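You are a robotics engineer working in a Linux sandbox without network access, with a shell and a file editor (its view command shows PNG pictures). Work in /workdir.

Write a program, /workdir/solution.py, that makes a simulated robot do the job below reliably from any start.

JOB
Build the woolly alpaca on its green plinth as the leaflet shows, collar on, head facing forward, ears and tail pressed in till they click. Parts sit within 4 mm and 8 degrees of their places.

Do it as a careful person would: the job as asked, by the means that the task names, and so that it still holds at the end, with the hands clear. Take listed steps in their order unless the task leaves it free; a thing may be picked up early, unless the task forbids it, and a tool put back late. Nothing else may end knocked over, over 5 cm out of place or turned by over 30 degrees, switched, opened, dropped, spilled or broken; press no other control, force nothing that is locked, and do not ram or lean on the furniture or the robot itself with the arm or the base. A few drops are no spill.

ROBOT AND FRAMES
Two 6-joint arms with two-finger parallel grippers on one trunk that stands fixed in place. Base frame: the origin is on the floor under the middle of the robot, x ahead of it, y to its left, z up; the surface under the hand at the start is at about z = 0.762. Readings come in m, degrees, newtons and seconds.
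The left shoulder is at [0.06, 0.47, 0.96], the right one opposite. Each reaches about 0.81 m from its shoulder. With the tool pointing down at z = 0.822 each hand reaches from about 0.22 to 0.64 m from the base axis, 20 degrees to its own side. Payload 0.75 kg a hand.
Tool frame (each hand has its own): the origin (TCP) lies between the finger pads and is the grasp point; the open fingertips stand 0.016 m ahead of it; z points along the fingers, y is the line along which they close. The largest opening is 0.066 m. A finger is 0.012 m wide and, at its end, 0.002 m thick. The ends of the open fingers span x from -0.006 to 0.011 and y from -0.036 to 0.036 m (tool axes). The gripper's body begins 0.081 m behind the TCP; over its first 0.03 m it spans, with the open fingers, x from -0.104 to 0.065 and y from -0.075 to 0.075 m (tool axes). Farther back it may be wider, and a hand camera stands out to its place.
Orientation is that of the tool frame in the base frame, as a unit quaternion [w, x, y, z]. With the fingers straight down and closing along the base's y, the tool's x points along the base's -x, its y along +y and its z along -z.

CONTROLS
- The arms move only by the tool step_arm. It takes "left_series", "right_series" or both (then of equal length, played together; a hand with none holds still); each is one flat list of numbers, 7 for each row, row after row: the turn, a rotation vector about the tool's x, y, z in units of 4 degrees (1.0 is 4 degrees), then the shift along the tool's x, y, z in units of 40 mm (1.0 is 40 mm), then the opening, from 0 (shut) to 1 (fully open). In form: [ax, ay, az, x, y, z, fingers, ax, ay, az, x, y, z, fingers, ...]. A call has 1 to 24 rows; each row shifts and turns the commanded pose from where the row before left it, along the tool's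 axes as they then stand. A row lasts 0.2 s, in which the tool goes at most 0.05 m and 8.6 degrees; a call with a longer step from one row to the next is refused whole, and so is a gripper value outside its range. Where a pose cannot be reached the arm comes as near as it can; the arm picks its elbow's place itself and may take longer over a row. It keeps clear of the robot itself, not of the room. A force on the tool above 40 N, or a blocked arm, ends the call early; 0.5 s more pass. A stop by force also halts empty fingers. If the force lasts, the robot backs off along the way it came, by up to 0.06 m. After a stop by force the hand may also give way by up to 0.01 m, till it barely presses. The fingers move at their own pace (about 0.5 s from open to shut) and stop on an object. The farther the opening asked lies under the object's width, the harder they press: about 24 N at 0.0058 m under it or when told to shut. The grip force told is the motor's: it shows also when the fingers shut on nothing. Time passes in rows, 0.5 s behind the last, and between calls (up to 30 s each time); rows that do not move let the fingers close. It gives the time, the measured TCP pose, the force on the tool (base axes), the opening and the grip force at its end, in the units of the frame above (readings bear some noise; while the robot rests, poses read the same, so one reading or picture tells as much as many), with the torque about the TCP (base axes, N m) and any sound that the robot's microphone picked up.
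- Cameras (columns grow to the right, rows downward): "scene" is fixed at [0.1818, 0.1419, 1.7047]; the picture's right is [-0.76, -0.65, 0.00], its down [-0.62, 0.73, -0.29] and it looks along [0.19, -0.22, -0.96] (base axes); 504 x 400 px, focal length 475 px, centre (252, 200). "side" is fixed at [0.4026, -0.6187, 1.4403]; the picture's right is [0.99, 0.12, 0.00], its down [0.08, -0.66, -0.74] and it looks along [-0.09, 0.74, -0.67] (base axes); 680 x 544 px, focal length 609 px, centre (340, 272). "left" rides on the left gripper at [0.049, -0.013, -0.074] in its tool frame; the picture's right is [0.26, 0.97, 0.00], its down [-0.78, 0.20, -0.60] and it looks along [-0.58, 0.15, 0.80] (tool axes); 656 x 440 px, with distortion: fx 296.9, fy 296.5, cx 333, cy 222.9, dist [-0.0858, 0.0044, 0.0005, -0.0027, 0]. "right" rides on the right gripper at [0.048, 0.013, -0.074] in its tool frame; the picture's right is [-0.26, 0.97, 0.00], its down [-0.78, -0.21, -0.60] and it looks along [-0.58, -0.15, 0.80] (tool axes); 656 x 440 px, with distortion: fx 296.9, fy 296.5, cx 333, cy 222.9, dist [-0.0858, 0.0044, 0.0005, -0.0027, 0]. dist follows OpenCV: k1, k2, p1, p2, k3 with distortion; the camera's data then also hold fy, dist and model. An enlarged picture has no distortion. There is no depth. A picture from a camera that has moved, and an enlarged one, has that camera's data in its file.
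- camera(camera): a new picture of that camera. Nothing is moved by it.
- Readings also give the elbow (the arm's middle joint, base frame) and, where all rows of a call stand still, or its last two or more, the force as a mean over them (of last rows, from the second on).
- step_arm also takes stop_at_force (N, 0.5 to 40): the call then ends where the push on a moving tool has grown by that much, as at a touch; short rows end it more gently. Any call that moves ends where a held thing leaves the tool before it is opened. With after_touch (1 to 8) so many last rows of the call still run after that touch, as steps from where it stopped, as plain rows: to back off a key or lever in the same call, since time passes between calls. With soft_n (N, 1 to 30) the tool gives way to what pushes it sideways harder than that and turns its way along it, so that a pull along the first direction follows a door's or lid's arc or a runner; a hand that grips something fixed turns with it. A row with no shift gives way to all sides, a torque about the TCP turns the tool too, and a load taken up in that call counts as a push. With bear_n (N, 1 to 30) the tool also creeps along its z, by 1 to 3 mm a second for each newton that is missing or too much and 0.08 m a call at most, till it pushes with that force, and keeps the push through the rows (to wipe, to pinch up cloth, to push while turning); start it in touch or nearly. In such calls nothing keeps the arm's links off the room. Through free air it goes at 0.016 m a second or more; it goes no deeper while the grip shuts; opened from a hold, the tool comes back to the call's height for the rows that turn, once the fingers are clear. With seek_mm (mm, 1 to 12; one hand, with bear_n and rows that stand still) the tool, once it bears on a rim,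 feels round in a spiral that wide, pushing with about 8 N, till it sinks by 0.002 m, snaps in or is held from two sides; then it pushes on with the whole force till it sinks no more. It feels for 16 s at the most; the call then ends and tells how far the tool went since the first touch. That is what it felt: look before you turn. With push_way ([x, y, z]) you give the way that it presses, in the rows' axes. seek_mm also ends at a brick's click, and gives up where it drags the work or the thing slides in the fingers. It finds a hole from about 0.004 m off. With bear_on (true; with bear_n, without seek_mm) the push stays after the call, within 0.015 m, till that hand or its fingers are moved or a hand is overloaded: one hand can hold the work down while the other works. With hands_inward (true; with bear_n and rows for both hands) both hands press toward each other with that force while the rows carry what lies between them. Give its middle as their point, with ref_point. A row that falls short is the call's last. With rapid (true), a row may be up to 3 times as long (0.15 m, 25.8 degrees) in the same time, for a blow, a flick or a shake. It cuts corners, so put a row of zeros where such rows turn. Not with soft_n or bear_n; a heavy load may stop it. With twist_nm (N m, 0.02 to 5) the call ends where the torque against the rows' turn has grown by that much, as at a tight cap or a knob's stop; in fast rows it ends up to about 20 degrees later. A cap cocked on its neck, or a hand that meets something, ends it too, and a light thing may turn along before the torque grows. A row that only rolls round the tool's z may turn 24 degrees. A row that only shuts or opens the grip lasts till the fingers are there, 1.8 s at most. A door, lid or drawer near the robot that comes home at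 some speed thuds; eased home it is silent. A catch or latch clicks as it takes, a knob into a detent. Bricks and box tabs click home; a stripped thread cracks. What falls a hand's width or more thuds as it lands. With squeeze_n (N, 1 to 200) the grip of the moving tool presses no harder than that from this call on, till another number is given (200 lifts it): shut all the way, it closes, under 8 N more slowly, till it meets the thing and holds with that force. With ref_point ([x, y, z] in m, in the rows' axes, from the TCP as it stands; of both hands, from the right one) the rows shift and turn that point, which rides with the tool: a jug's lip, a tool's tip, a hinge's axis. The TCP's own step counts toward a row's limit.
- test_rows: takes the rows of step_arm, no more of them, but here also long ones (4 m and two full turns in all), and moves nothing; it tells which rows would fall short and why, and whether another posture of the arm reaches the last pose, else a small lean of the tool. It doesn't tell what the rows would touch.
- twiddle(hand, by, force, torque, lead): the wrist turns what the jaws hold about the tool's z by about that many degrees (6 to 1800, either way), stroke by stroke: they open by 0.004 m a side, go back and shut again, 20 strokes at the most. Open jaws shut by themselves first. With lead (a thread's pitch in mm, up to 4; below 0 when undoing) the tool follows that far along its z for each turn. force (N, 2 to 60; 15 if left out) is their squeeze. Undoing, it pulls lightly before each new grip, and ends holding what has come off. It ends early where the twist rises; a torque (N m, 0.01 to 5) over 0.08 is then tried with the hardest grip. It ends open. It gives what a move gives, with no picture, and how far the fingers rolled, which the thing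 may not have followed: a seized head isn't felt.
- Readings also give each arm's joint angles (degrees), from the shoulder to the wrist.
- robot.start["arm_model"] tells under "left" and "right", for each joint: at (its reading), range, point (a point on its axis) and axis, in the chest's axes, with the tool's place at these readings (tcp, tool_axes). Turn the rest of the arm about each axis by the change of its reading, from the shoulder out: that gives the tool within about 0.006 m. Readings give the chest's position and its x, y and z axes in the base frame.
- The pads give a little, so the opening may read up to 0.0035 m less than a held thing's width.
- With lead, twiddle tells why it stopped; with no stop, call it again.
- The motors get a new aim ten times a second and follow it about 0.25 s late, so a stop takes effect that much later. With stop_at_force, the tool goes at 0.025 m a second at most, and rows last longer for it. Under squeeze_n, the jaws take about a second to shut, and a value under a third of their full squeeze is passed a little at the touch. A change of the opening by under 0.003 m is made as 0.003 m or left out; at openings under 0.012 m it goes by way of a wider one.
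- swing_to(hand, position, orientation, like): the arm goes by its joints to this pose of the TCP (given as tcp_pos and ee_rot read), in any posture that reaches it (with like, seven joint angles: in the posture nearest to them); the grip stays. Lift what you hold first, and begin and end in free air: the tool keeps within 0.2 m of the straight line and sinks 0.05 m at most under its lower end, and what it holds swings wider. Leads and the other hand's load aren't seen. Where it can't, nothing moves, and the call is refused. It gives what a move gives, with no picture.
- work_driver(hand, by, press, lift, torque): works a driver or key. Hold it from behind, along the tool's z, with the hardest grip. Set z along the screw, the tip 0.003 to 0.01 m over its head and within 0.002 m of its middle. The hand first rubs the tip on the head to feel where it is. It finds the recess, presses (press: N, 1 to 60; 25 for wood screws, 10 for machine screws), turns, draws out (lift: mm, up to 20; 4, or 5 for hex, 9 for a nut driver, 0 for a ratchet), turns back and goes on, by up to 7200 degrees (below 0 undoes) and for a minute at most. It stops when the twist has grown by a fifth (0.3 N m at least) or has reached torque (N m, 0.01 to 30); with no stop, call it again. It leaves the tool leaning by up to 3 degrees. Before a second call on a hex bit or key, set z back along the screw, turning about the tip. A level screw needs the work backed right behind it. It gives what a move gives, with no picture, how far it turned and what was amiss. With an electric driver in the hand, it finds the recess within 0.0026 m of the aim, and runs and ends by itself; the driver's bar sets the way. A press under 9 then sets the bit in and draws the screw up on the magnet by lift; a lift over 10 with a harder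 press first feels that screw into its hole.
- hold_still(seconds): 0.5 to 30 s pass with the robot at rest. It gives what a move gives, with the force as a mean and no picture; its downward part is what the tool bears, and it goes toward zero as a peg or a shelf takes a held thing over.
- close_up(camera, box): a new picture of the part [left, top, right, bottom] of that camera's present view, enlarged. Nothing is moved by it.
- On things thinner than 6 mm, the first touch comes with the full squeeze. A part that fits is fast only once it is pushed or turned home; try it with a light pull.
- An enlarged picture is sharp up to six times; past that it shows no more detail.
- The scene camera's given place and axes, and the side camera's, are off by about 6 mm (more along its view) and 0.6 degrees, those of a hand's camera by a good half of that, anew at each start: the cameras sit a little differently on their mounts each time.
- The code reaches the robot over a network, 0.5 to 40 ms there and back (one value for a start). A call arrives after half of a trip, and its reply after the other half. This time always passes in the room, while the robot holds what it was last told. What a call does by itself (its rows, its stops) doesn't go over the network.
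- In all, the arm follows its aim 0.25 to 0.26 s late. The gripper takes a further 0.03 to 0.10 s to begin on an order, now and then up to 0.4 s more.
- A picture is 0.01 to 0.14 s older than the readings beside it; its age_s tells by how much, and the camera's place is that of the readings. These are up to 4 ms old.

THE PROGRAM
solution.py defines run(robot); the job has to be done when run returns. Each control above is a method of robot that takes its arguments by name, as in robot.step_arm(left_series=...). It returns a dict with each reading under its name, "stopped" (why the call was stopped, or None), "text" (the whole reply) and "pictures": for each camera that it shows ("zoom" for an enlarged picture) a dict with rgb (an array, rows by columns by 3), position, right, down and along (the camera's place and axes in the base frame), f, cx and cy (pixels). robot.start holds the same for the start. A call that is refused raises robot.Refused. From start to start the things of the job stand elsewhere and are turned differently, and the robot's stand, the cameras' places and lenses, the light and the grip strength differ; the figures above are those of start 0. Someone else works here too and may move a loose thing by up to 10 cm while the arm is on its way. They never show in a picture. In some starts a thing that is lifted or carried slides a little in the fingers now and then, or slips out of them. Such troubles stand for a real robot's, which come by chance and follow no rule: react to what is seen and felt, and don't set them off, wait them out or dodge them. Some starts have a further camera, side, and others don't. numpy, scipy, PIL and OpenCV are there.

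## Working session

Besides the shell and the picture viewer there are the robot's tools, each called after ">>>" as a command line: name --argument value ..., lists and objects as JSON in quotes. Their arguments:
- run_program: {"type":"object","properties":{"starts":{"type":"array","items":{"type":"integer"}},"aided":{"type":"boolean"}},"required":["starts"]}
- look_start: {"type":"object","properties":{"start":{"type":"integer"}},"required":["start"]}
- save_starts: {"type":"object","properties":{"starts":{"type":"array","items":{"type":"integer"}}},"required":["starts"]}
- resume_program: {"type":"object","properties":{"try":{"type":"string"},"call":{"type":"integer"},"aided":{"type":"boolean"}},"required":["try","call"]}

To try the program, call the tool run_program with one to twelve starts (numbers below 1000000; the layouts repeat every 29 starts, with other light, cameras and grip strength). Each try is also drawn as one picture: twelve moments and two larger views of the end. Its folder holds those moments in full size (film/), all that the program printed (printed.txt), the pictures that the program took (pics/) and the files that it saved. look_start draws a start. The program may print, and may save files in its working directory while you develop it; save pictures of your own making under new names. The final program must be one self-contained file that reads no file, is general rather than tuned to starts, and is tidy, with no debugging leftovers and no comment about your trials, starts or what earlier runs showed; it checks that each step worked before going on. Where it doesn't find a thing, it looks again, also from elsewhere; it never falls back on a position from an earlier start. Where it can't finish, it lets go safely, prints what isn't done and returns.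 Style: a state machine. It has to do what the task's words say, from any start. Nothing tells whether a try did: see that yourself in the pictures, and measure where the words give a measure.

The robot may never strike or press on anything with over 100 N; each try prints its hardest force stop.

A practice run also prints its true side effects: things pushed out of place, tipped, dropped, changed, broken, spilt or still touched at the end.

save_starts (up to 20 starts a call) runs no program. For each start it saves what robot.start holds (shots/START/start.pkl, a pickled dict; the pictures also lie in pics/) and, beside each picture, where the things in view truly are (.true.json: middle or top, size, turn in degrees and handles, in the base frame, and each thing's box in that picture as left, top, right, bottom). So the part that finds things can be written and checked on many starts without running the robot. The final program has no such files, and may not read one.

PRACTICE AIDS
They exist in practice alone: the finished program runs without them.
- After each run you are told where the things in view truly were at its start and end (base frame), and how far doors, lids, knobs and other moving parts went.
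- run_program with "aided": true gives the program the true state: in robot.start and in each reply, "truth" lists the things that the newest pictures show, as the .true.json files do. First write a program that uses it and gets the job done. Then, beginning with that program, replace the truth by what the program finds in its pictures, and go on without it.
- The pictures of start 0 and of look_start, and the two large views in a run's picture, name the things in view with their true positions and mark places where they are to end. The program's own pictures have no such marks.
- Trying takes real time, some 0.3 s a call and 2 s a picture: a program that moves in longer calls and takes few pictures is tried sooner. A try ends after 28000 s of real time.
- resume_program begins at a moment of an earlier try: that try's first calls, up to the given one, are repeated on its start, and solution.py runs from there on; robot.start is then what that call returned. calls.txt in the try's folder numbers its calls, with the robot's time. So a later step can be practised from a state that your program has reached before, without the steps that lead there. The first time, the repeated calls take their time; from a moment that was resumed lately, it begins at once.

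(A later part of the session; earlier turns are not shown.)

View /workdir/lay0.png

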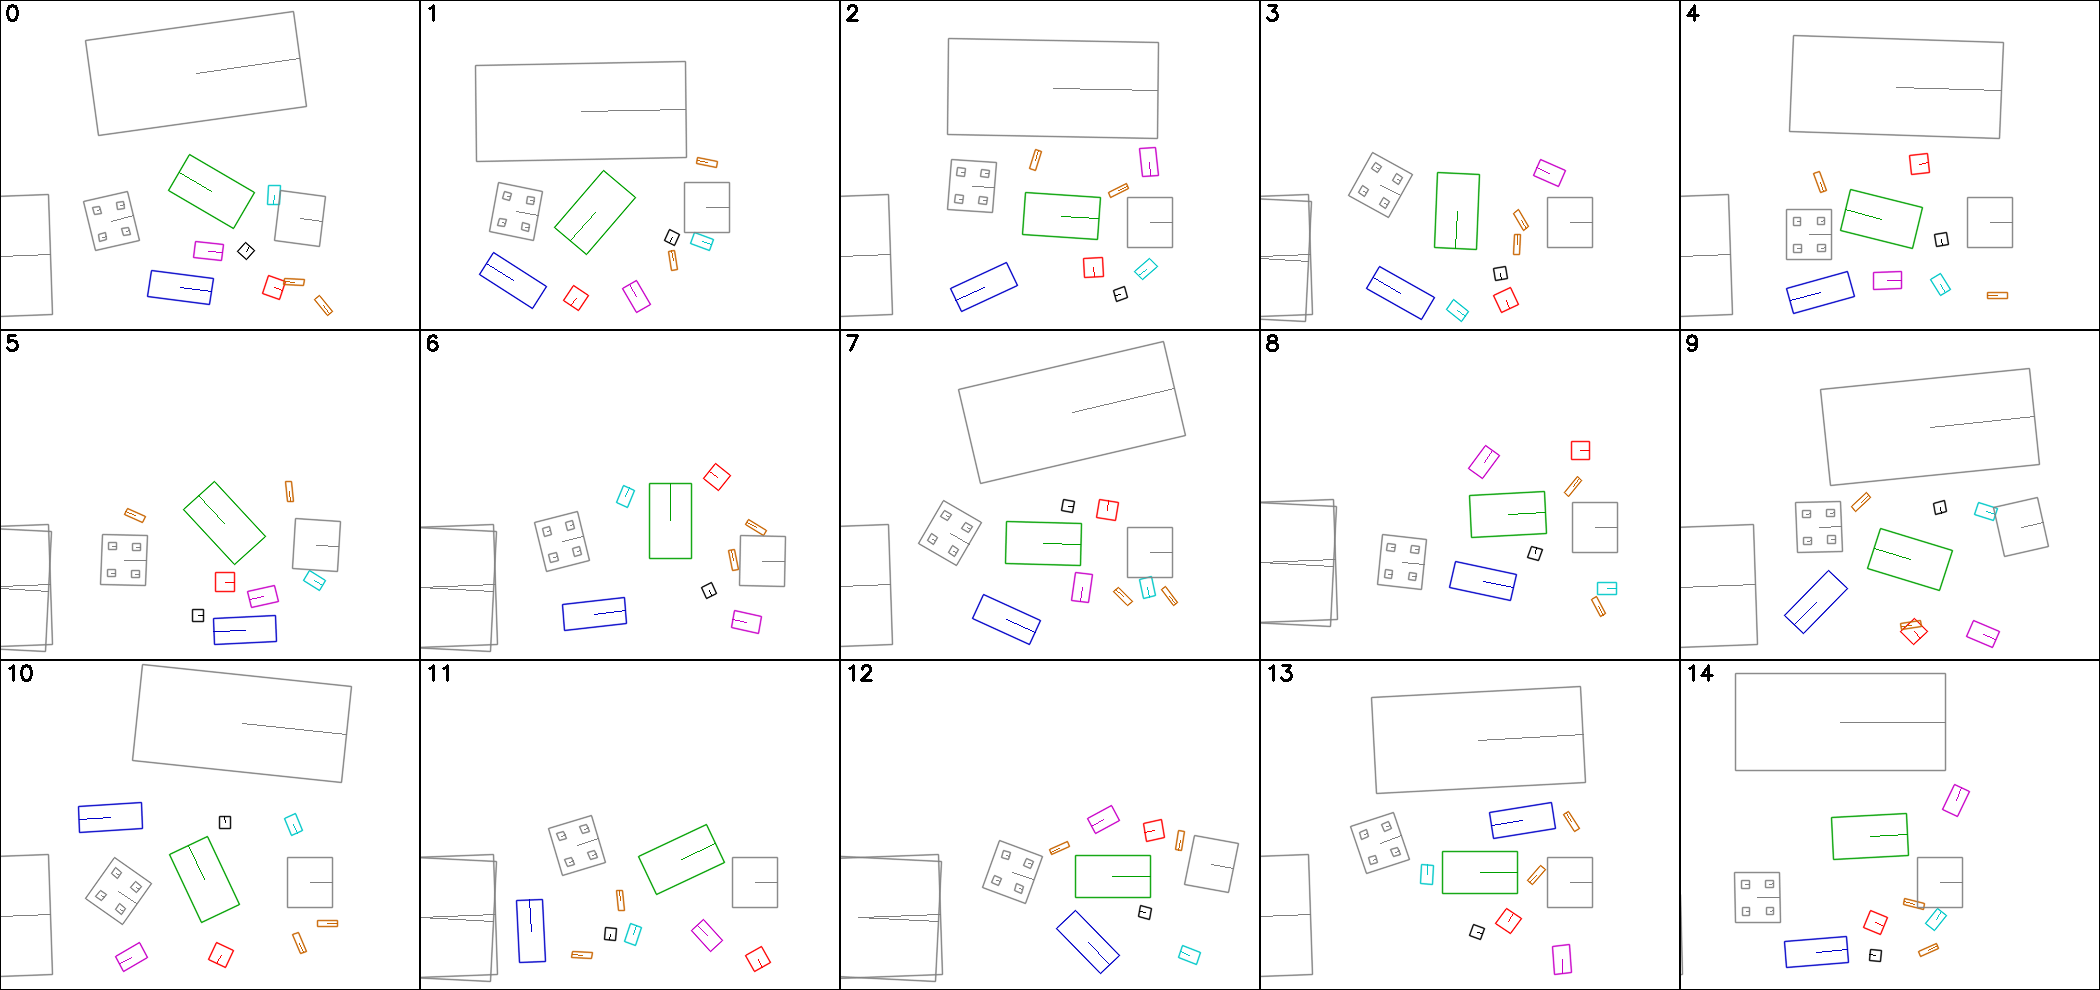

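View /workdir/lay1.png

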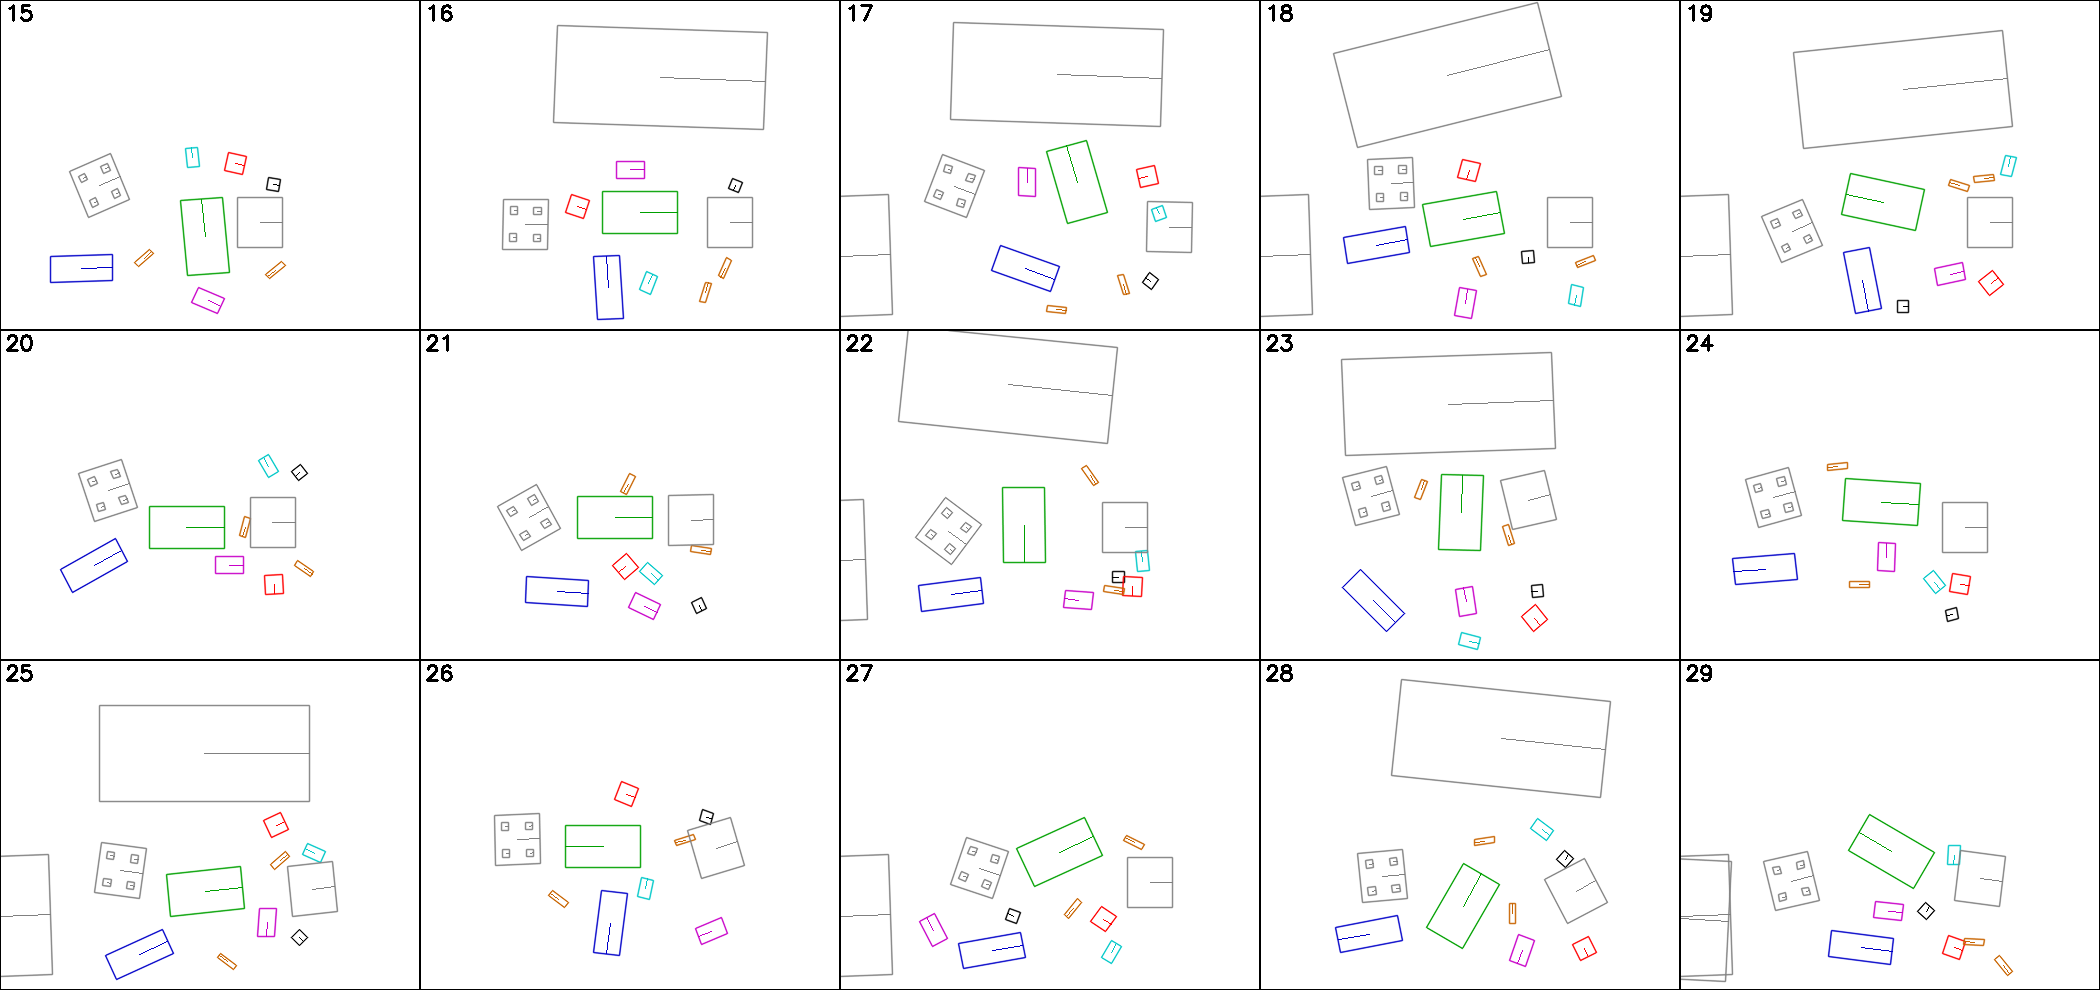

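```bash
cd /workdir; cat > solution.py <<'E'
import numpy as np, cv2, time, sys, os
def run(robot):
    print(sys.version, os.getcwd(), [a for a in dir(robot) if not a.startswith('_')])
    print(robot.start.keys())
    print(robot.start.get('truth'))
    r=robot.swing_to(hand='right',position=[0.25,-0.42,1.05],orientation=[0,0,1,0])
    print(r['text'])
    r=robot.swing_to(hand='left',position=[0.25,0.42,1.05],orientation=[0,0,1,0])
    print(r['text'])
    r=robot.camera(camera='scene'); print(r['text'])
    for box in ([0,0,200,240],[0,0,100,80],[150,100,350,260],[100,200,300,360]):
        r=robot.close_up(camera='scene',box=box); z=r['pictures']['zoom']; print(r['text'][-300:],{k:(v if k!='rgb' else v.shape) for k,v in z.items()})
    for box in ([500,100,680,470],[230,240,360,350],[330,290,460,400],[230,370,330,470],[340,380,460,480],[360,190,460,270]):
        r=robot.close_up(camera='side',box=box); z=r['pictures']['zoom']; print({k:(v if k!='rgb' else v.shape) for k,v in z.items()})
E
```

```text
(no output)
```

>>> run_program --starts '[0]' --aided true

```text
start 0: the program ran to its end; ended at 4 s after 13 calls; force stops 0; side effects: none; picture: runs/004_start0/film.png
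truly, at the start (base frame, m): alpaca plinth middle [0.477, -0.003, 0.773], turned 60.0 degrees; alpaca leg middle [0.386, 0.215, 0.811], turned -77.0 degrees; alpaca leg middle [0.439, 0.226, 0.811], turned -77.0 degrees; alpaca leg middle [0.397, 0.168, 0.811], turned -77.0 degrees; alpaca leg middle [0.449, 0.179, 0.811], turned -77.0 degrees; alpaca body middle [0.285, 0.059, 0.786], turned -97.0 degrees; alpaca neck middle [0.358, -0.072, 0.803], turned -38.0 degrees; beaded collar middle [0.285, -0.128, 0.767], turned -108.0 degrees; alpaca head middle [0.358, 0.003, 0.778], turned -96.0 degrees; alpaca ear middle [0.296, -0.168, 0.768], turned 88.0 degrees; alpaca ear middle [0.249, -0.227, 0.768], turned -142.0 degrees; pompom tail middle [0.47, -0.128, 0.771], turned 178.0 degrees; leg rack middle [0.418, 0.197, 0.774], turned -77.0 degrees; parts rack middle [0.423, -0.18, 0.774], turned -97.0 degrees; woolly alpaca leaflet middle [0.713, 0.028, 0.895], turned -82.0 degrees; folder middle [0.345, 0.479, 0.81], turned -88.0 degrees
truly, at the end (base frame, m): alpaca plinth middle [0.477, -0.003, 0.773], turned 60.0 degrees; alpaca leg middle [0.386, 0.215, 0.811], turned -77.0 degrees; alpaca leg middle [0.439, 0.226, 0.811], turned -77.0 degrees; alpaca leg middle [0.397, 0.168, 0.811], turned -77.0 degrees; alpaca leg middle [0.449, 0.179, 0.811], turned -77.0 degrees; alpaca body middle [0.285, 0.059, 0.786], turned -97.0 degrees; alpaca neck middle [0.358, -0.072, 0.803], turned -38.0 degrees; beaded collar middle [0.285, -0.128, 0.767], turned -108.0 degrees; alpaca head middle [0.358, 0.003, 0.778], turned -96.0 degrees; alpaca ear middle [0.296, -0.168, 0.768], turned 88.0 degrees; alpaca ear middle [0.249, -0.227, 0.768], turned -142.0 degrees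; pompom tail middle [0.47, -0.128, 0.771], turned 178.0 degrees; folder middle [0.345, 0.479, 0.81], turned -88.0 degrees; folder middle [0.345, 0.483, 0.8], turned -93.0 degrees; folder middle [0.345, 0.501, 0.79], turned -85.0 degrees; folder middle [0.345, 0.491, 0.778], turned -92.0 degrees
y': 333.3, 'age_s': 0.047, 'rgb': (400, 504, 3)}
5.00 times; it has an f, cx and cy of its own {'position': array([0.1818, 0.1419, 1.7047]), 'right': array([-0.7632, -0.6462,  0.    ]), 'down': array([-0.6183,  0.7302, -0.2907]), 'along': array([ 0.1879, -0.2219, -0.9568]), 'f': 2375.4, 'cx': 1260.0, 'cy': 1000.0, 'age_s': 0.097, 'rgb': (400, 504, 3)}
2.50 times; it has an f, cx and cy of its own {'position': array([0.1818, 0.1419, 1.7047]), 'right': array([-0.7632, -0.6462,  0.    ]), 'down': array([-0.6183,  0.7302, -0.2907]), 'along': array([ 0.1879, -0.2219, -0.9568]), 'f': 1187.7, 'cx': 257.0, 'cy': 250.0, 'age_s': 0.061, 'rgb': (400, 504, 3)}
2.50 times; it has an f, cx and cy of its own {'position': array([0.1818, 0.1419, 1.7047]), 'right': array([-0.7632, -0.6462,  0.    ]), 'down': array([-0.6183,  0.7302, -0.2907]), 'along': array([ 0.1879, -0.2219, -0.9568]), 'f': 1187.7, 'cx': 382.0, 'cy': 0.0, 'age_s': 0.044, 'rgb': (400, 504, 3)}
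{'position': array([ 0.4026, -0.6187,  1.4403]), 'right': array([0.9926, 0.1218, 0.    ]), 'down': array([ 0.0814, -0.663 , -0.7442]), 'along': array([-0.0906,  0.7386, -0.668 ]), 'f': 895.6, 'cx': 180.1, 'cy': 252.9, 'age_s': 0.102, 'rgb': (544, 680, 3)}
{'position': array([ 0.4026, -0.6187,  1.4403]), 'right': array([0.9926, 0.1218, 0.    ]), 'down': array([ 0.0814, -0.663 , -0.7442]), 'along': array([-0.0906,  0.7386, -0.668 ]), 'f': 3012.5, 'cx': 562.5, 'cy': 158.3, 'age_s': 0.076, 'rgb': (544, 680, 3)}
{'position': array([ 0.4026, -0.6187,  1.4403]), 'right': array([0.9926, 0.1218, 0.    ]), 'down': array([ 0.0814, -0.663 , -0.7442]), 'along': array([-0.0906,  0.7386, -0.668 ]), 'f': 3012.5, 'cx': 68.0, 'cy': -89.0, 'age_s': 0.069, 'rgb': (544, 680, 3)}
{'position': array([ 0.4026, -0.6187,  1.4403]), 'right': array([0.9926, 0.1218, 0.    ]), 'down': array([ 0.0814, -0.663 , -0.7442]), 'along': array([-0.0906,  0.7386, -0.668 ]), 'f': 3313.8, 'cx': 666.4, 'cy': -533.1, 'age_s': 0.052, 'rgb': (544, 680, 3)}
{'position': array([ 0.4026, -0.6187,  1.4403]), 'right': array([0.9926, 0.1218, 0.    ]), 'down': array([ 0.0814, -0.663 , -0.7442]), 'along': array([-0.0906,  0.7386, -0.668 ]), 'f': 3313.8, 'cx': 13.6, 'cy': -587.5, 'age_s': 0.102, 'rgb': (544, 680, 3)}
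{'position': array([ 0.4026, -0.6187,  1.4403]), 'right': array([0.9926, 0.1218, 0.    ]), 'down': array([ 0.0814, -0.663 , -0.7442]), 'along': array([-0.0906,  0.7386, -0.668 ]), 'f': 4142.2, 'cx': -136.0, 'cy': 557.6, 'age_s': 0.095, 'rgb': (544, 680, 3)}
```

```bash
cd /workdir; ls -R runs/004_start0 | head -70; head -c 2500 runs/004_start0/printed.txt; cat runs/004_start0/calls.txt
```

```text
runs/004_start0:
calls.txt
film
film.png
pics
printed.txt
solution.py

runs/004_start0/film:
00_0s.png
01_0s.png
02_0s.png
03_4s.png
04_4s.png
05_4s.png
06_4s.png
07_4s.png
08_4s.png
09_4s.png
10_4s.png
11_4s.png

runs/004_start0/pics:
000_left.json
000_left.png
000_right.json
000_right.png
000_scene.json
000_scene.png
000_side.json
000_side.png
003_scene.json
003_scene.png
004_zoom.json
004_zoom.png
005_zoom.json
005_zoom.png
006_zoom.json
006_zoom.png
007_zoom.json
007_zoom.png
008_zoom.json
008_zoom.png
009_zoom.json
009_zoom.png
010_zoom.json
010_zoom.png
011_zoom.json
011_zoom.png
012_zoom.json
012_zoom.png
013_zoom.json
013_zoom.png
3.13.15 (main, Aug  5 2026, 12:25:43) [GCC 15.3.0] /workdir/runs/004_start0 ['Refused', 'start']
dict_keys(['stopped', 'text', 'clock', 'left_tcp_pos', 'left_ee_rot', 'left_ft_force', 'left_moment', 'left_gripper_width', 'left_grip_force', 'left_joint angles', 'left_elbow', 'right_tcp_pos', 'right_ee_rot', 'right_ft_force', 'right_moment', 'right_gripper_width', 'right_grip_force', 'right_joint angles', 'right_elbow', 'chest position', 'chest axes', 'truth', 'pictures', 'arm_model'])
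[{'name': 'alpaca plinth', 'centre': [0.477, -0.003, 0.773], 'size': [0.15, 0.084, 0.022], 'yaw': 60.0, 'tilt': 0, 'foot_top_z': [0.762, 0.784]}, {'name': 'alpaca leg', 'centre': [0.386, 0.215, 0.811], 'size': [0.015, 0.015, 0.08], 'yaw': -77.0, 'tilt': 0, 'foot_top_z': [0.771, 0.851]}, {'name': 'alpaca leg', 'centre': [0.439, 0.226, 0.811], 'size': [0.015, 0.015, 0.08], 'yaw': -77.0, 'tilt': 0, 'foot_top_z': [0.771, 0.851]}, {'name': 'alpaca leg', 'centre': [0.397, 0.168, 0.811], 'size': [0.015, 0.015, 0.08], 'yaw': -77.0, 'tilt': 0, 'foot_top_z': [0.771, 0.851]}, {'name': 'alpaca leg', 'centre': [0.449, 0.179, 0.811], 'size': [0.015, 0.015, 0.08], 'yaw': -77.0, 'tilt': 0, 'foot_top_z': [0.771, 0.851]}, {'name': 'alpaca body', 'centre': [0.285, 0.059, 0.786], 'size': [0.125, 0.052, 0.049], 'yaw': -97.0, 'tilt': 0, 'foot_top_z': [0.762, 0.811]}, {'name': 'alpaca neck', 'centre': [0.358, -0.072, 0.803], 'size': [0.023, 0.023, 0.082], 'yaw': -38.0, 'tilt': 0, 'foot_top_z': [0.762, 0.844]}, {'name': 'beaded collar', 'centre': [0.285, -0.128, 0.767], 'size': [0.037, 0.037, 0.011], 'yaw': -108.0, 'tilt': 0, 'foot_top_z': [0.762, 0.773]}, {'name': 'alpaca head', 'centre': [0.358, 0.003, 0.778], 'size': [0.056, 0.034, 0.032], 'yaw': -96.0, 'tilt': 0, 'foot_top_z': [0.762, 0.794]}, {'name': 'alpaca ear', 'centre': [0.296, -0.168, 0.768], 'size': [0.012, 0.012, 0.04], 'yaw': 88.0, 'tilt': 90, 'foot_top_z': [0.76, 0.776]}, {'name': 'alpaca ear', 'centre': [0.249, -0.227, 0.768], 'size': [0.012, 0.012, 0.04], 'yaw': -142.0, 'tilt': 90, 'foot_top_z': [0.762, 0.774]}, {'name': 'pompom tail', 'centre': [0.47, -0.128, 0.771], 'size': [0.024, 0.024, 0.039], 'yaw': 178.0, 'tilt': 69, 'foot_top_z': [0.753, 0.789]}, {'name': 'leg rack', 'centre': [0.418, 0.197, 0.774], 'size': [0.09, 0.1,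 0.024], 'yaw': -77.0, 'tilt': 0, 'foot_top_z': [0.762, 0.786]}, {'name': 'parts rack', 'centre': [0.423, -0.18, 0.774], 'size': [0.09, 0.1, 0.024], 'yaw': -97.0, 'tilt': 0, 'foot_top_z': [0.762, 0.786]}, {'name1 1.8 s swing_to
2 3.5 s swing_to
3 3.6 s camera
4 3.6 s close_up
5 3.6 s close_up
6 3.7 s close_up
7 3.7 s close_up
8 3.8 s close_up
9 3.8 s close_up
10 3.9 s close_up
11 3.9 s close_up
12 4.0 s close_up
13 4.0 s close_up
```

View /workdir/runs/004_start0/pics/004_zoom.png

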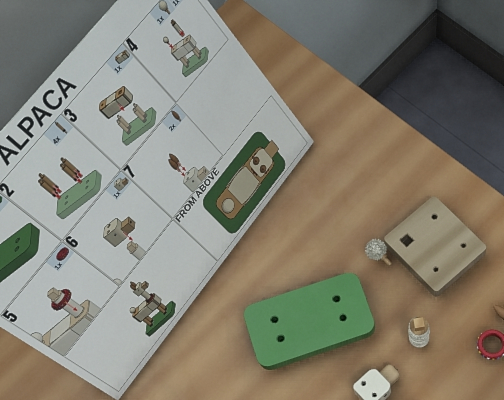

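View /workdir/runs/004_start0/pics/008_zoom.png

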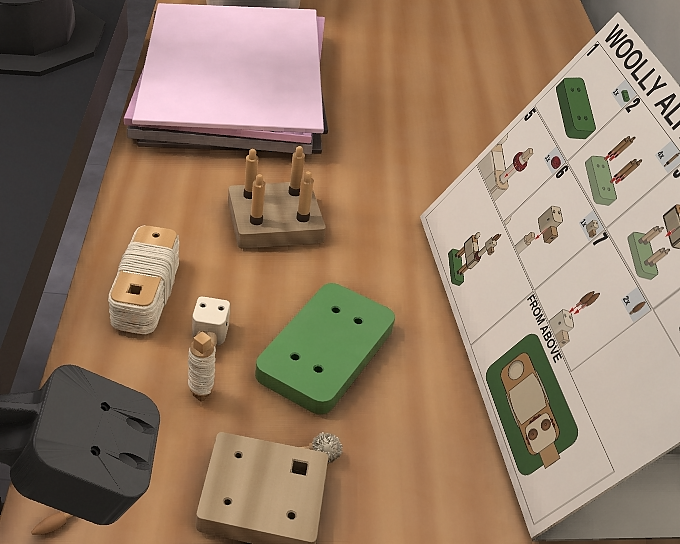

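```bash
cd /workdir; cat > mont.py <<'E'
import sys,cv2,numpy as np
# usage: mont.py out cols scale files...
out=sys.argv[1];cols=int(sys.argv[2]);sc=float(sys.argv[3]);fs=sys.argv[4:]
ims=[cv2.imread(f) for f in fs]
h=max(i.shape[0] for i in ims);w=max(i.shape[1] for i in ims)
T=[]
for f,i in zip(fs,ims):
    t=np.zeros((h,w,3),np.uint8);t[:i.shape[0],:i.shape[1]]=i
    t=cv2.resize(t,None,fx=sc,fy=sc,interpolation=cv2.INTER_AREA if sc<1 else cv2.INTER_CUBIC)
    cv2.putText(t,f.split('/')[-1][:-4],(3,12),0,0.42,(0,255,255),1,cv2.LINE_AA);T.append(t)
while len(T)%cols:T.append(T[0]*0)
cv2.imwrite(out,np.vstack([np.hstack(T[r:r+cols]) for r in range(0,len(T),cols)]))
E
P=runs/004_start0/pics; python3 mont.py m.png 3 1 $P/009_zoom.png $P/010_zoom.png $P/011_zoom.png $P/012_zoom.png $P/013_zoom.png $P/006_zoom.png
```

```text
(no output)
```

View /workdir/m.png

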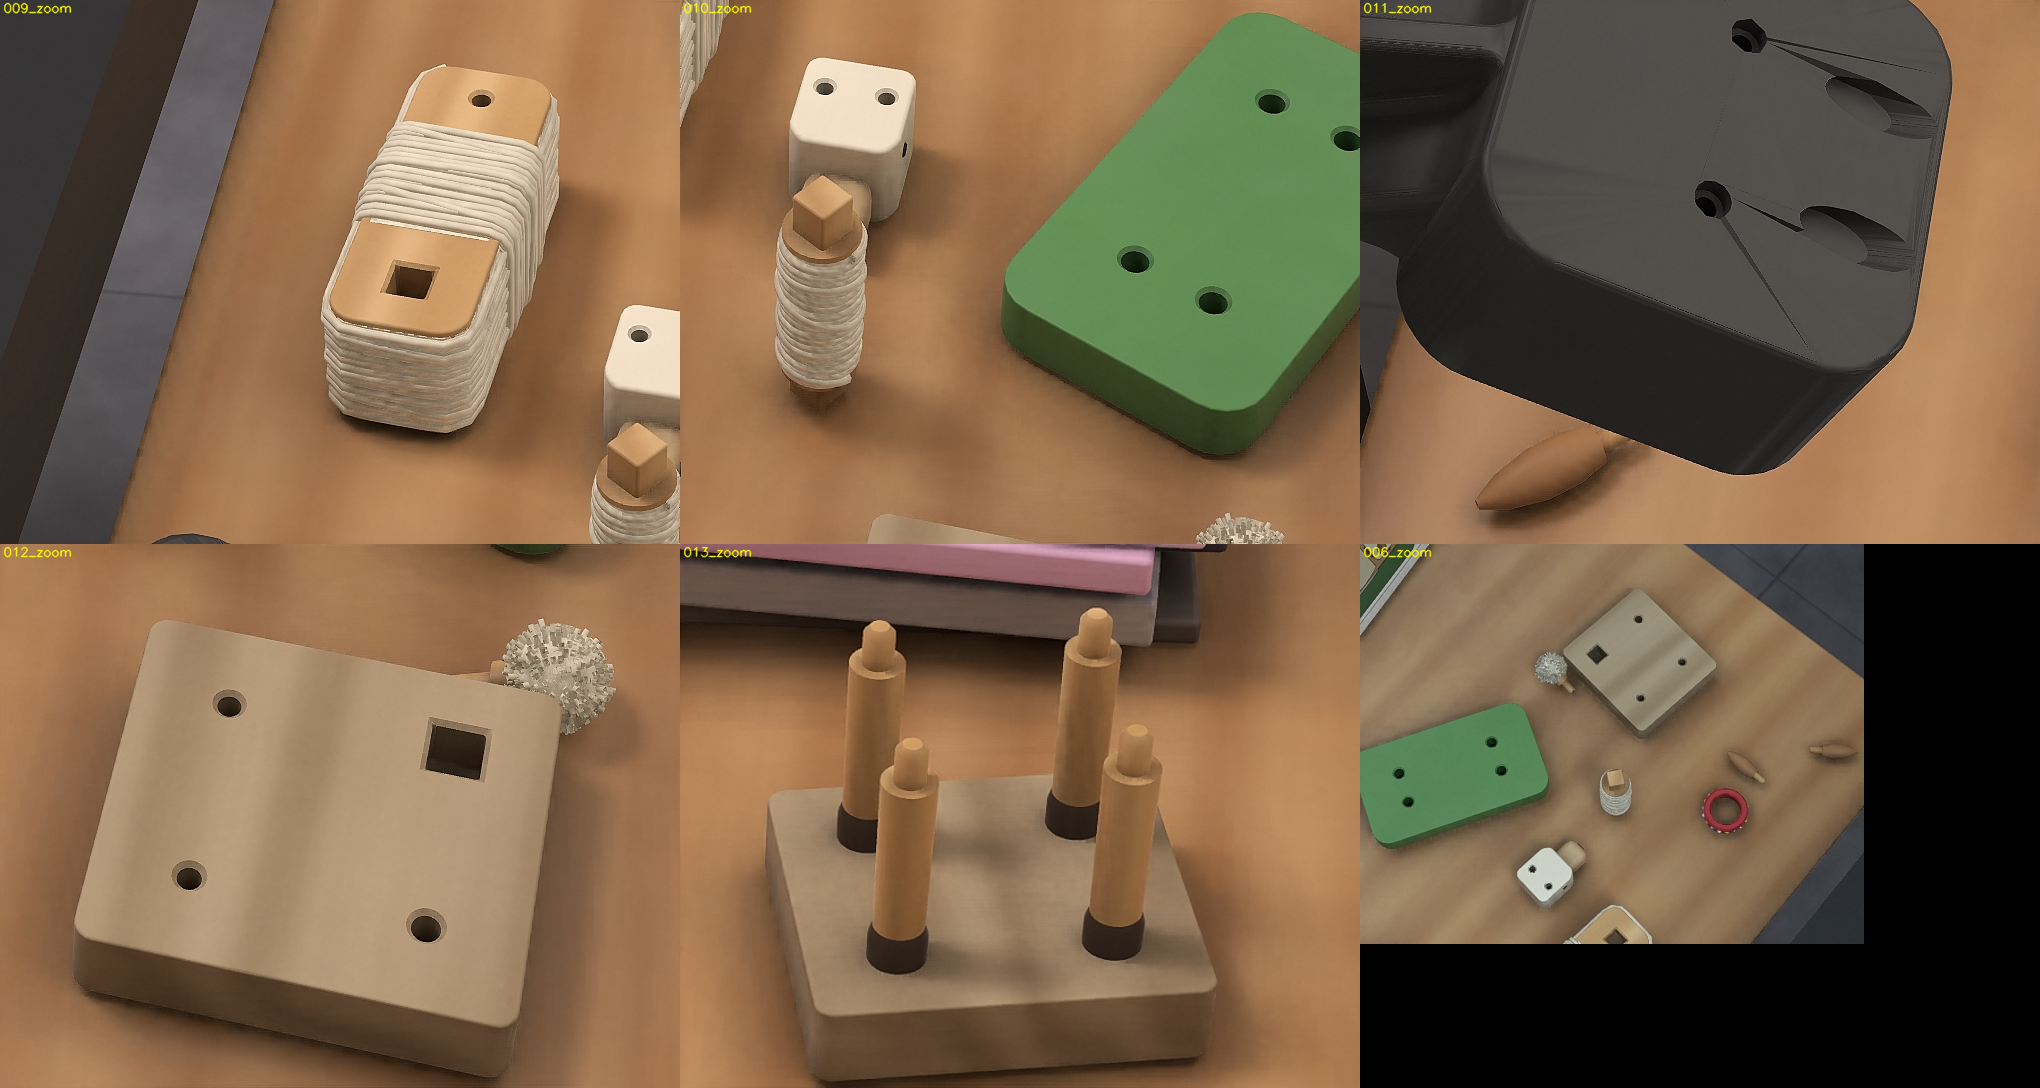

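```bash
cd /workdir; python3 mont.py m.png 6 0.66 $(for s in 1 2 3 4 5 6 7 8 9 10 11 12 13 14 15 16 17 18; do echo shots/$s/pics/000_scene.png; done); python3 - <<'E'
import pickle,numpy as np
np.set_printoptions(precision=2,suppress=True,linewidth=200)
for s in range(34):
    d=pickle.load(open(f'shots/{s}/start.pkl','rb'))
    p=d['pictures']
    print(s,p['scene']['position'],p['scene']['along'],p['scene']['right'],p['scene']['f'],p['scene']['rgb'].shape[:2],'| side',p['side']['position'],p['side']['f'],'|',p['left']['f'],p['left']['cx'],p['left']['rgb'].shape[:2],np.array(d['left_tcp_pos']),np.array(d['chest position']),d['arm_model']['left']['point'][0])
E
```

```text
0 [0.18 0.14 1.7 ] [ 0.19 -0.22 -0.96] [-0.76 -0.65  0.  ] 475.1 (400, 504) | side [ 0.4  -0.62  1.44] 609.2 | 296.9 333.0 (440, 656) [0.34 0.1  0.98] [-0.   -0.    0.96] [0.06, 0.47, -0.048]
1 [0.35 0.17 2.11] [-0.01 -0.09 -1.  ] [-1.    0.08  0.  ] 549.5 (400, 504) | side [-0.4   1.19  1.77] 747.3 | 296.9 333.0 (440, 656) [0.32 0.14 1.06] [-0.   -0.    0.96] [0.06, 0.47, -0.0481]
2 [0.43 0.27 1.7 ] [-0.1  -0.35 -0.93] [-0.96  0.27  0.  ] 522.7 (400, 504) | side [-0.11 -0.16  2.02] 747.3 | 296.9 333.0 (440, 656) [0.33 0.14 1.06] [ 0.   -0.    0.96] [0.06, 0.47, -0.0481]
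3 [0.22 0.11 1.74] [ 0.18 -0.16 -0.97] [-0.67 -0.74  0.  ] 482.2 (400, 504) | side [ 0.61 -0.56  1.44] 682.9 | 296.9 333.0 (440, 656) [0.33 0.14 1.  ] [-0.    0.    0.96] [0.06, 0.47, -0.048]
4 [0.65 0.03 1.65] [-0.38 -0.06 -0.93] [-0.16  0.99  0.  ] 458.6 (400, 504) | side [0.19 0.63 1.32] 717.4 | 296.9 333.0 (440, 656) [0.26 0.12 1.07] [-0.    0.    0.96] [0.06, 0.47, -0.048]
5 [ 0.18 -0.16  1.75] [ 0.23  0.26 -0.94] [ 0.75 -0.66  0.  ] 549.5 (400, 504) | side [0.17 0.6  1.48] 616.3 | 296.9 333.0 (440, 656) [0.32 0.16 1.06] [0.   0.   0.96] [0.06, 0.47, -0.048]
6 [ 0.6  -0.15  1.68] [-0.26  0.13 -0.96] [0.44 0.9  0.  ] 427.2 (400, 504) | side [0.1  0.42 1.52] 659.4 | 296.9 333.0 (440, 656) [0.34 0.09 0.98] [-0.   -0.    0.96] [0.06, 0.47, -0.0481]
7 [0.21 0.26 1.7 ] [ 0.13 -0.36 -0.92] [-0.94 -0.33  0.  ] 530.3 (400, 504) | side [-0.57  0.55  2.07] 747.3 | 296.9 333.0 (440, 656) [0.32 0.15 1.03] [ 0.   -0.    0.96] [0.06, 0.47, -0.048]
8 [0.57 0.16 1.69] [-0.2  -0.22 -0.95] [-0.74  0.67  0.  ] 437.8 (400, 504) | side [ 0.17 -0.72  1.33] 717.5 | 296.9 333.0 (440, 656) [0.34 0.1  1.02] [ 0.   -0.    0.96] [0.06, 0.47, -0.0481]
9 [0.57 0.15 1.69] [-0.2  -0.25 -0.95] [-0.78  0.62  0.  ] 549.1 (400, 504) | side [ 0.25 -0.62  1.43] 700.4 | 296.9 333.0 (440, 656) [0.26 0.12 1.07] [ 0.   -0.    0.96] [0.06, 0.47, -0.048]
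10 [ 0.2  -0.25  1.7 ] [ 0.17  0.26 -0.95] [ 0.84 -0.54  0.  ] 471.1 (400, 504) | side [0.74 0.35 1.57] 590.6 | 296.9 333.0 (440, 656) [0.32 0.15 1.07] [0.   0.   0.96] [0.06, 0.47, -0.048]
11 [0.11 0.05 1.72] [ 0.24 -0.07 -0.97] [-0.27 -0.96  0.  ] 393.1 (400, 504) | side [-0.16  0.46  1.38] 712.6 | 296.9 333.0 (440, 656) [0.37 0.18 1.02] [0.   0.   0.96] [0.06, 0.47, -0.0481]
12 [ 0.61 -0.1   1.69] [-0.33 -0.03 -0.95] [-0.08  1.    0.  ] 460.0 (400, 504) | side [-0.   -0.74  1.81] 747.3 | 296.9 333.0 (440, 656) [0.35 0.05 1.02] [-0.   -0.    0.96] [0.06, 0.47, -0.0481]
13 [0.19 0.1  1.73] [ 0.23 -0.14 -0.96] [-0.53 -0.85  0.  ] 470.7 (400, 504) | side [-0.15 -0.51  1.33] 727.6 | 296.9 333.0 (440, 656) [0.34 0.1  0.98] [-0.   -0.    0.96] [0.06, 0.47, -0.048]
14 [0.24 0.36 1.73] [ 0.11 -0.33 -0.94] [-0.95 -0.33  0.  ] 466.6 (400, 504) | side [-0.23 -0.55  1.79] 747.3 | 296.9 333.0 (440, 656) [0.36 0.21 1.01] [ 0.   -0.    0.96] [0.06, 0.47, -0.048]
15 [ 0.21 -0.01  1.73] [ 0.15  0.02 -0.99] [ 0.11 -0.99  0.  ] 419.4 (400, 504) | side [0.14 0.74 1.34] 694.8 | 296.9 333.0 (440, 656) [0.31 0.16 1.08] [-0.    0.    0.96] [0.06, 0.47, -0.0481]
16 [0.21 0.11 1.73] [ 0.12 -0.17 -0.98] [-0.81 -0.59  0.  ] 410.7 (400, 504) | side [0.33 0.69 1.37] 721.8 | 296.9 333.0 (440, 656) [0.28 0.07 1.06] [-0.    0.    0.96] [0.06, 0.47, -0.0481]
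17 [0.21 0.24 1.72] [ 0.13 -0.31 -0.94] [-0.92 -0.39  0.  ] 473.8 (400, 504) | side [0.73 0.47 1.45] 627.5 | 296.9 333.0 (440, 656) [0.34 0.1  1.01] [-0.   -0.    0.96] [0.06, 0.47, -0.048]
18 [ 0.05 -0.08  2.03] [ 0.25  0.07 -0.97] [ 0.27 -0.96  0.  ] 549.5 (400, 504) | side [-0.14  0.37  1.41] 742.6 | 296.9 333.0 (440, 656) [0.32 0.15 1.04] [-0.    0.    0.96] [0.06, 0.47, -0.048]
19 [ 0.17 -0.26  1.73] [ 0.2   0.29 -0.93] [ 0.82 -0.57  0.  ] 525.9 (400, 504) | side [0.85 0.84 1.56] 747.3 | 296.9 333.0 (440, 656) [0.32 0.15 1.04] [-0.    0.    0.96] [0.06, 0.47, -0.048]
20 [0.2  0.22 1.72] [ 0.23 -0.28 -0.93] [-0.77 -0.63  0.  ] 448.2 (400, 504) | side [0.8  0.58 1.42] 643.5 | 296.9 333.0 (440, 656) [0.33 0.13 1.01] [-0.    0.    0.96] [0.06, 0.47, -0.048]
21 [0.09 0.11 2.08] [ 0.25 -0.09 -0.97] [-0.33 -0.94  0.  ] 549.5 (400, 504) | side [-0.34 -0.61  2.21] 747.3 | 296.9 333.0 (440, 656) [0.32 0.14 1.06] [ 0.   -0.    0.96] [0.06, 0.47, -0.048]
22 [ 0.57 -0.1   2.1 ] [-0.16  0.14 -0.98] [0.66 0.75 0.  ] 549.5 (400, 504) | side [0.01 0.68 1.86] 747.3 | 296.9 333.0 (440, 656) [0.33 0.12 0.98] [0.   0.   0.96] [0.06, 0.47, -0.048]
23 [0.04 0.27 2.01] [ 0.27 -0.24 -0.93] [-0.66 -0.75  0.  ] 549.5 (400, 504) | side [0.2  0.68 1.39] 715.0 | 296.9 333.0 (440, 656) [0.33 0.13 1.06] [0.   0.   0.96] [0.06, 0.47, -0.048]
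24 [ 0.08 -0.1   1.74] [ 0.28  0.12 -0.95] [ 0.39 -0.92  0.  ] 385.3 (400, 504) | side [0.49 0.72 1.51] 726.1 | 296.9 333.0 (440, 656) [0.32 0.15 1.05] [0.   0.   0.96] [0.06, 0.47, -0.048]
25 [ 0.73 -0.16  2.  ] [-0.35  0.13 -0.93] [0.36 0.93 0.  ] 549.5 (400, 504) | side [0.15 0.28 1.68] 660.2 | 296.9 333.0 (440, 656) [0.34 0.11 0.98] [-0.   -0.    0.96] [0.06, 0.47, -0.048]
26 [ 0.15 -0.03  2.05] [ 0.24  0.06 -0.97] [ 0.23 -0.97  0.  ] 549.5 (400, 504) | side [ 0.85 -0.37  1.45] 607.6 | 296.9 333.0 (440, 656) [0.3  0.18 1.11] [ 0.   -0.    0.96] [0.06, 0.47, -0.048]
27 [ 0.25 -0.22  1.67] [ 0.16  0.32 -0.94] [ 0.9  -0.44  0.  ] 528.8 (400, 504) | side [-0.1   0.9   1.51] 747.3 | 296.9 333.0 (440, 656) [0.26 0.13 1.07] [ 0.   -0.    0.96] [0.06, 0.47, -0.048]
28 [0.22 0.18 1.69] [ 0.19 -0.22 -0.96] [-0.76 -0.65  0.  ] 441.5 (400, 504) | side [0.18 0.94 1.55] 747.3 | 296.9 333.0 (440, 656) [0.27 0.11 1.07] [0.   0.   0.96] [0.06, 0.47, -0.048]
29 [0.56 0.04 1.71] [-0.27 -0.07 -0.96] [-0.23  0.97  0.  ] 412.7 (400, 504) | side [ 0.21 -0.74  1.2 ] 620.7 | 296.9 333.0 (440, 656) [0.33 0.13 1.03] [-0.    0.    0.96] [0.06, 0.47, -0.048]
30 [0.22 0.11 1.75] [ 0.13 -0.06 -0.99] [-0.45 -0.9   0.  ] 545.0 (400, 504) | side [ 0.15 -0.68  1.24] 747.3 | 296.9 333.0 (440, 656) [0.41 0.26 1.04] [0.   0.   0.96] [0.06, 0.47, -0.0481]
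31 [0.2  0.18 1.73] [ 0.13 -0.25 -0.96] [-0.88 -0.48  0.  ] 477.2 (400, 504) | side [-0.05 -0.37  1.58] 714.0 | 296.9 333.0 (440, 656) [0.33 0.13 1.04] [-0.    0.    0.96] [0.06, 0.47, -0.0481]
32 [0.02 0.24 2.04] [ 0.29 -0.22 -0.93] [-0.59 -0.8   0.  ] 549.5 (400, 504) | side [0.75 0.55 1.4 ] 747.3 | 296.9 333.0 (440, 656) [0.33 0.13 1.03] [ 0.   -0.    0.96] [0.06, 0.47, -0.048]
33 [0.1  0.05 1.66] [ 0.32  0.   -0.95] [ 0. -1.  0.] 515.6 (400, 504) | side [ 0.8  -0.43  1.38] 636.3 | 296.9 333.0 (440, 656) [0.41 0.26 1.05] [ 0.   -0.    0.96] [0.06, 0.47, -0.048]
```

View /workdir/m.png

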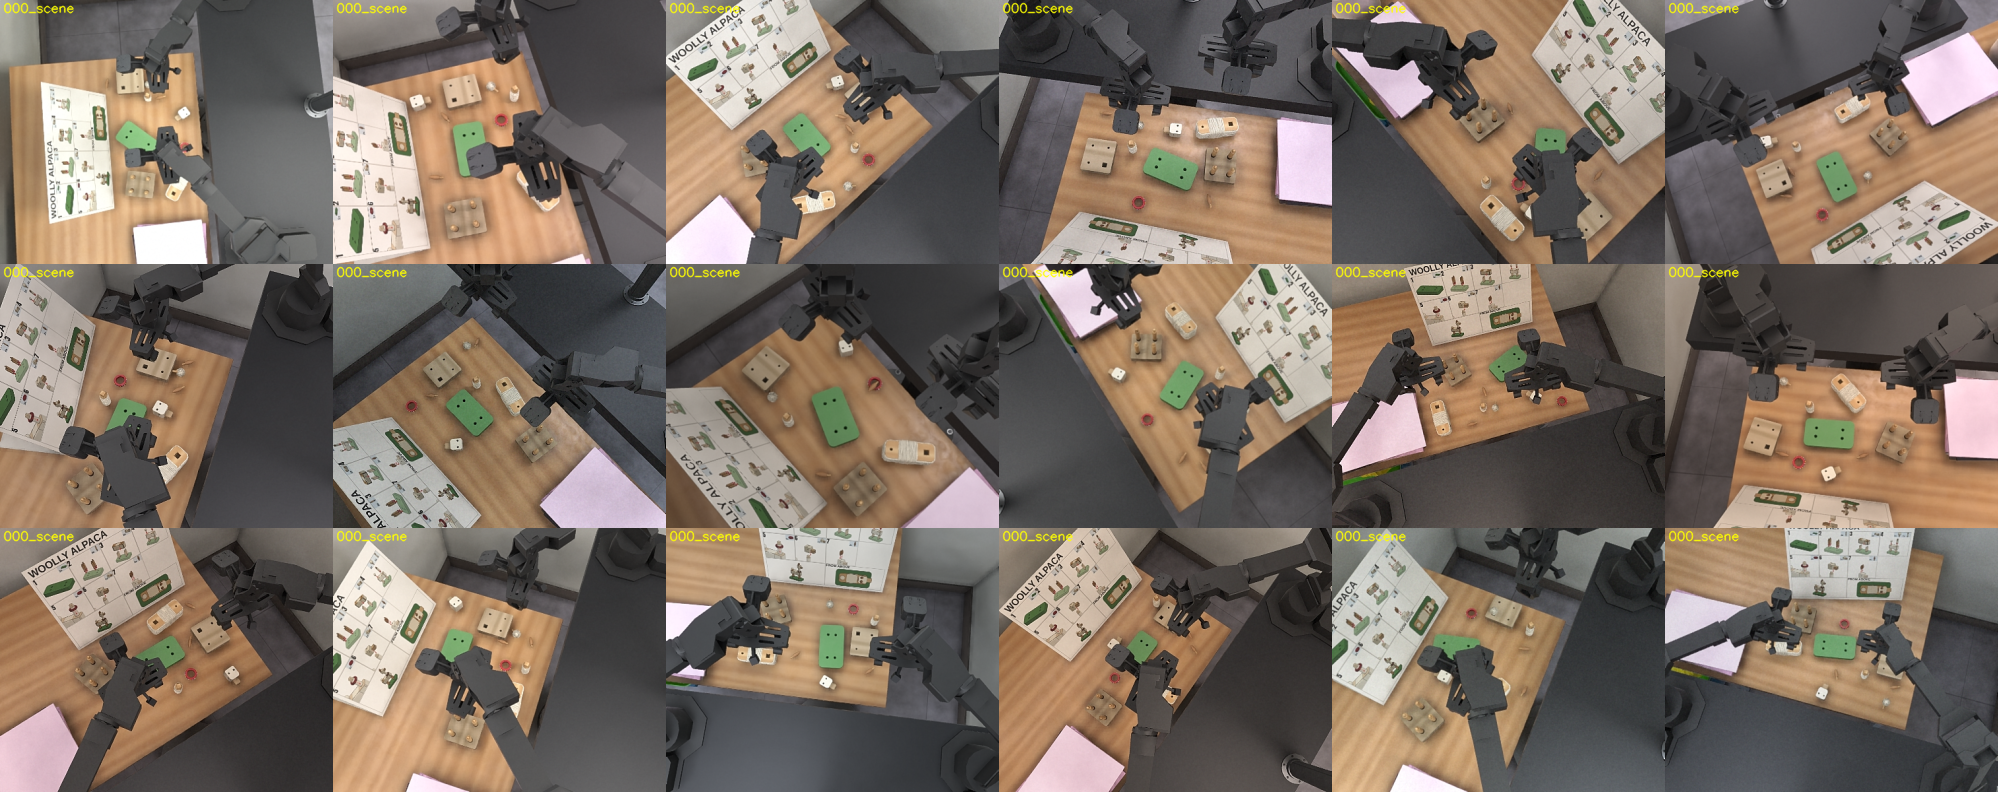

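```bash
mkdir -p /workdir/dev; cd /workdir; cat > dev/kin0.py <<'E'
import numpy as np, pickle
from scipy.spatial.transform import Rotation as Rot
np.set_printoptions(precision=4,suppress=True,linewidth=200)
d=pickle.load(open('shots/0/start.pkl','rb'))
for h in ('left','right'):
    m=d['arm_model'][h]
    q=np.radians(m['at']);P=np.array(m['point']);A=np.array(m['axis']);tcp=np.array(m['tcp']);R=np.array(m['tool_axes']).T
    for j in range(7):
        if np.linalg.norm(A[j])<.5: continue
        r=Rot.from_rotvec(-q[j]*A[j]/np.linalg.norm(A[j])).as_matrix()
        for k in range(j+1,7):
            P[k]=r@(P[k]-P[j])+P[j];A[k]=r@A[k]
        tcp=r@(tcp-P[j])+P[j];R=r@R
    print(h);print(np.hstack([P,A]));print(tcp);print(R)
E
python3 dev/kin0.py
```

```text
left
[[ 0.06    0.47   -0.048   0.      0.     -1.    ]
 [ 0.06    0.47   -0.     -0.      1.      0.    ]
 [ 0.06    0.47   -0.      0.      0.      0.    ]
 [ 0.1195  0.47    0.3    -0.      1.     -0.    ]
 [ 0.1196  0.4699  0.5001  0.0001  0.     -1.    ]
 [ 0.1196  0.47    0.6001 -0.      1.      0.    ]
 [ 0.1196  0.47    0.7048  0.0001 -0.     -1.    ]]
[0.1195 0.47   0.7998]
[[ 1.      0.0007 -0.0009]
 [-0.0007  1.      0.    ]
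 [ 0.0008  0.      1.    ]]
right
[[ 0.06   -0.47   -0.0481  0.      0.      1.    ]
 [ 0.06   -0.47   -0.     -0.0001  1.      0.    ]
 [ 0.06   -0.47   -0.      0.      0.      0.    ]
 [ 0.1196 -0.47    0.3    -0.0001  1.      0.    ]
 [ 0.1196 -0.47    0.5     0.     -0.0001  1.    ]
 [ 0.1196 -0.47    0.6    -0.0001  1.      0.0001]
 [ 0.1196 -0.47    0.7047 -0.     -0.      1.    ]]
[ 0.1195 -0.4701  0.7997]
[[ 1.     -0.0009 -0.0008]
 [ 0.0009  1.     -0.    ]
 [ 0.0009  0.0001  1.    ]]
```

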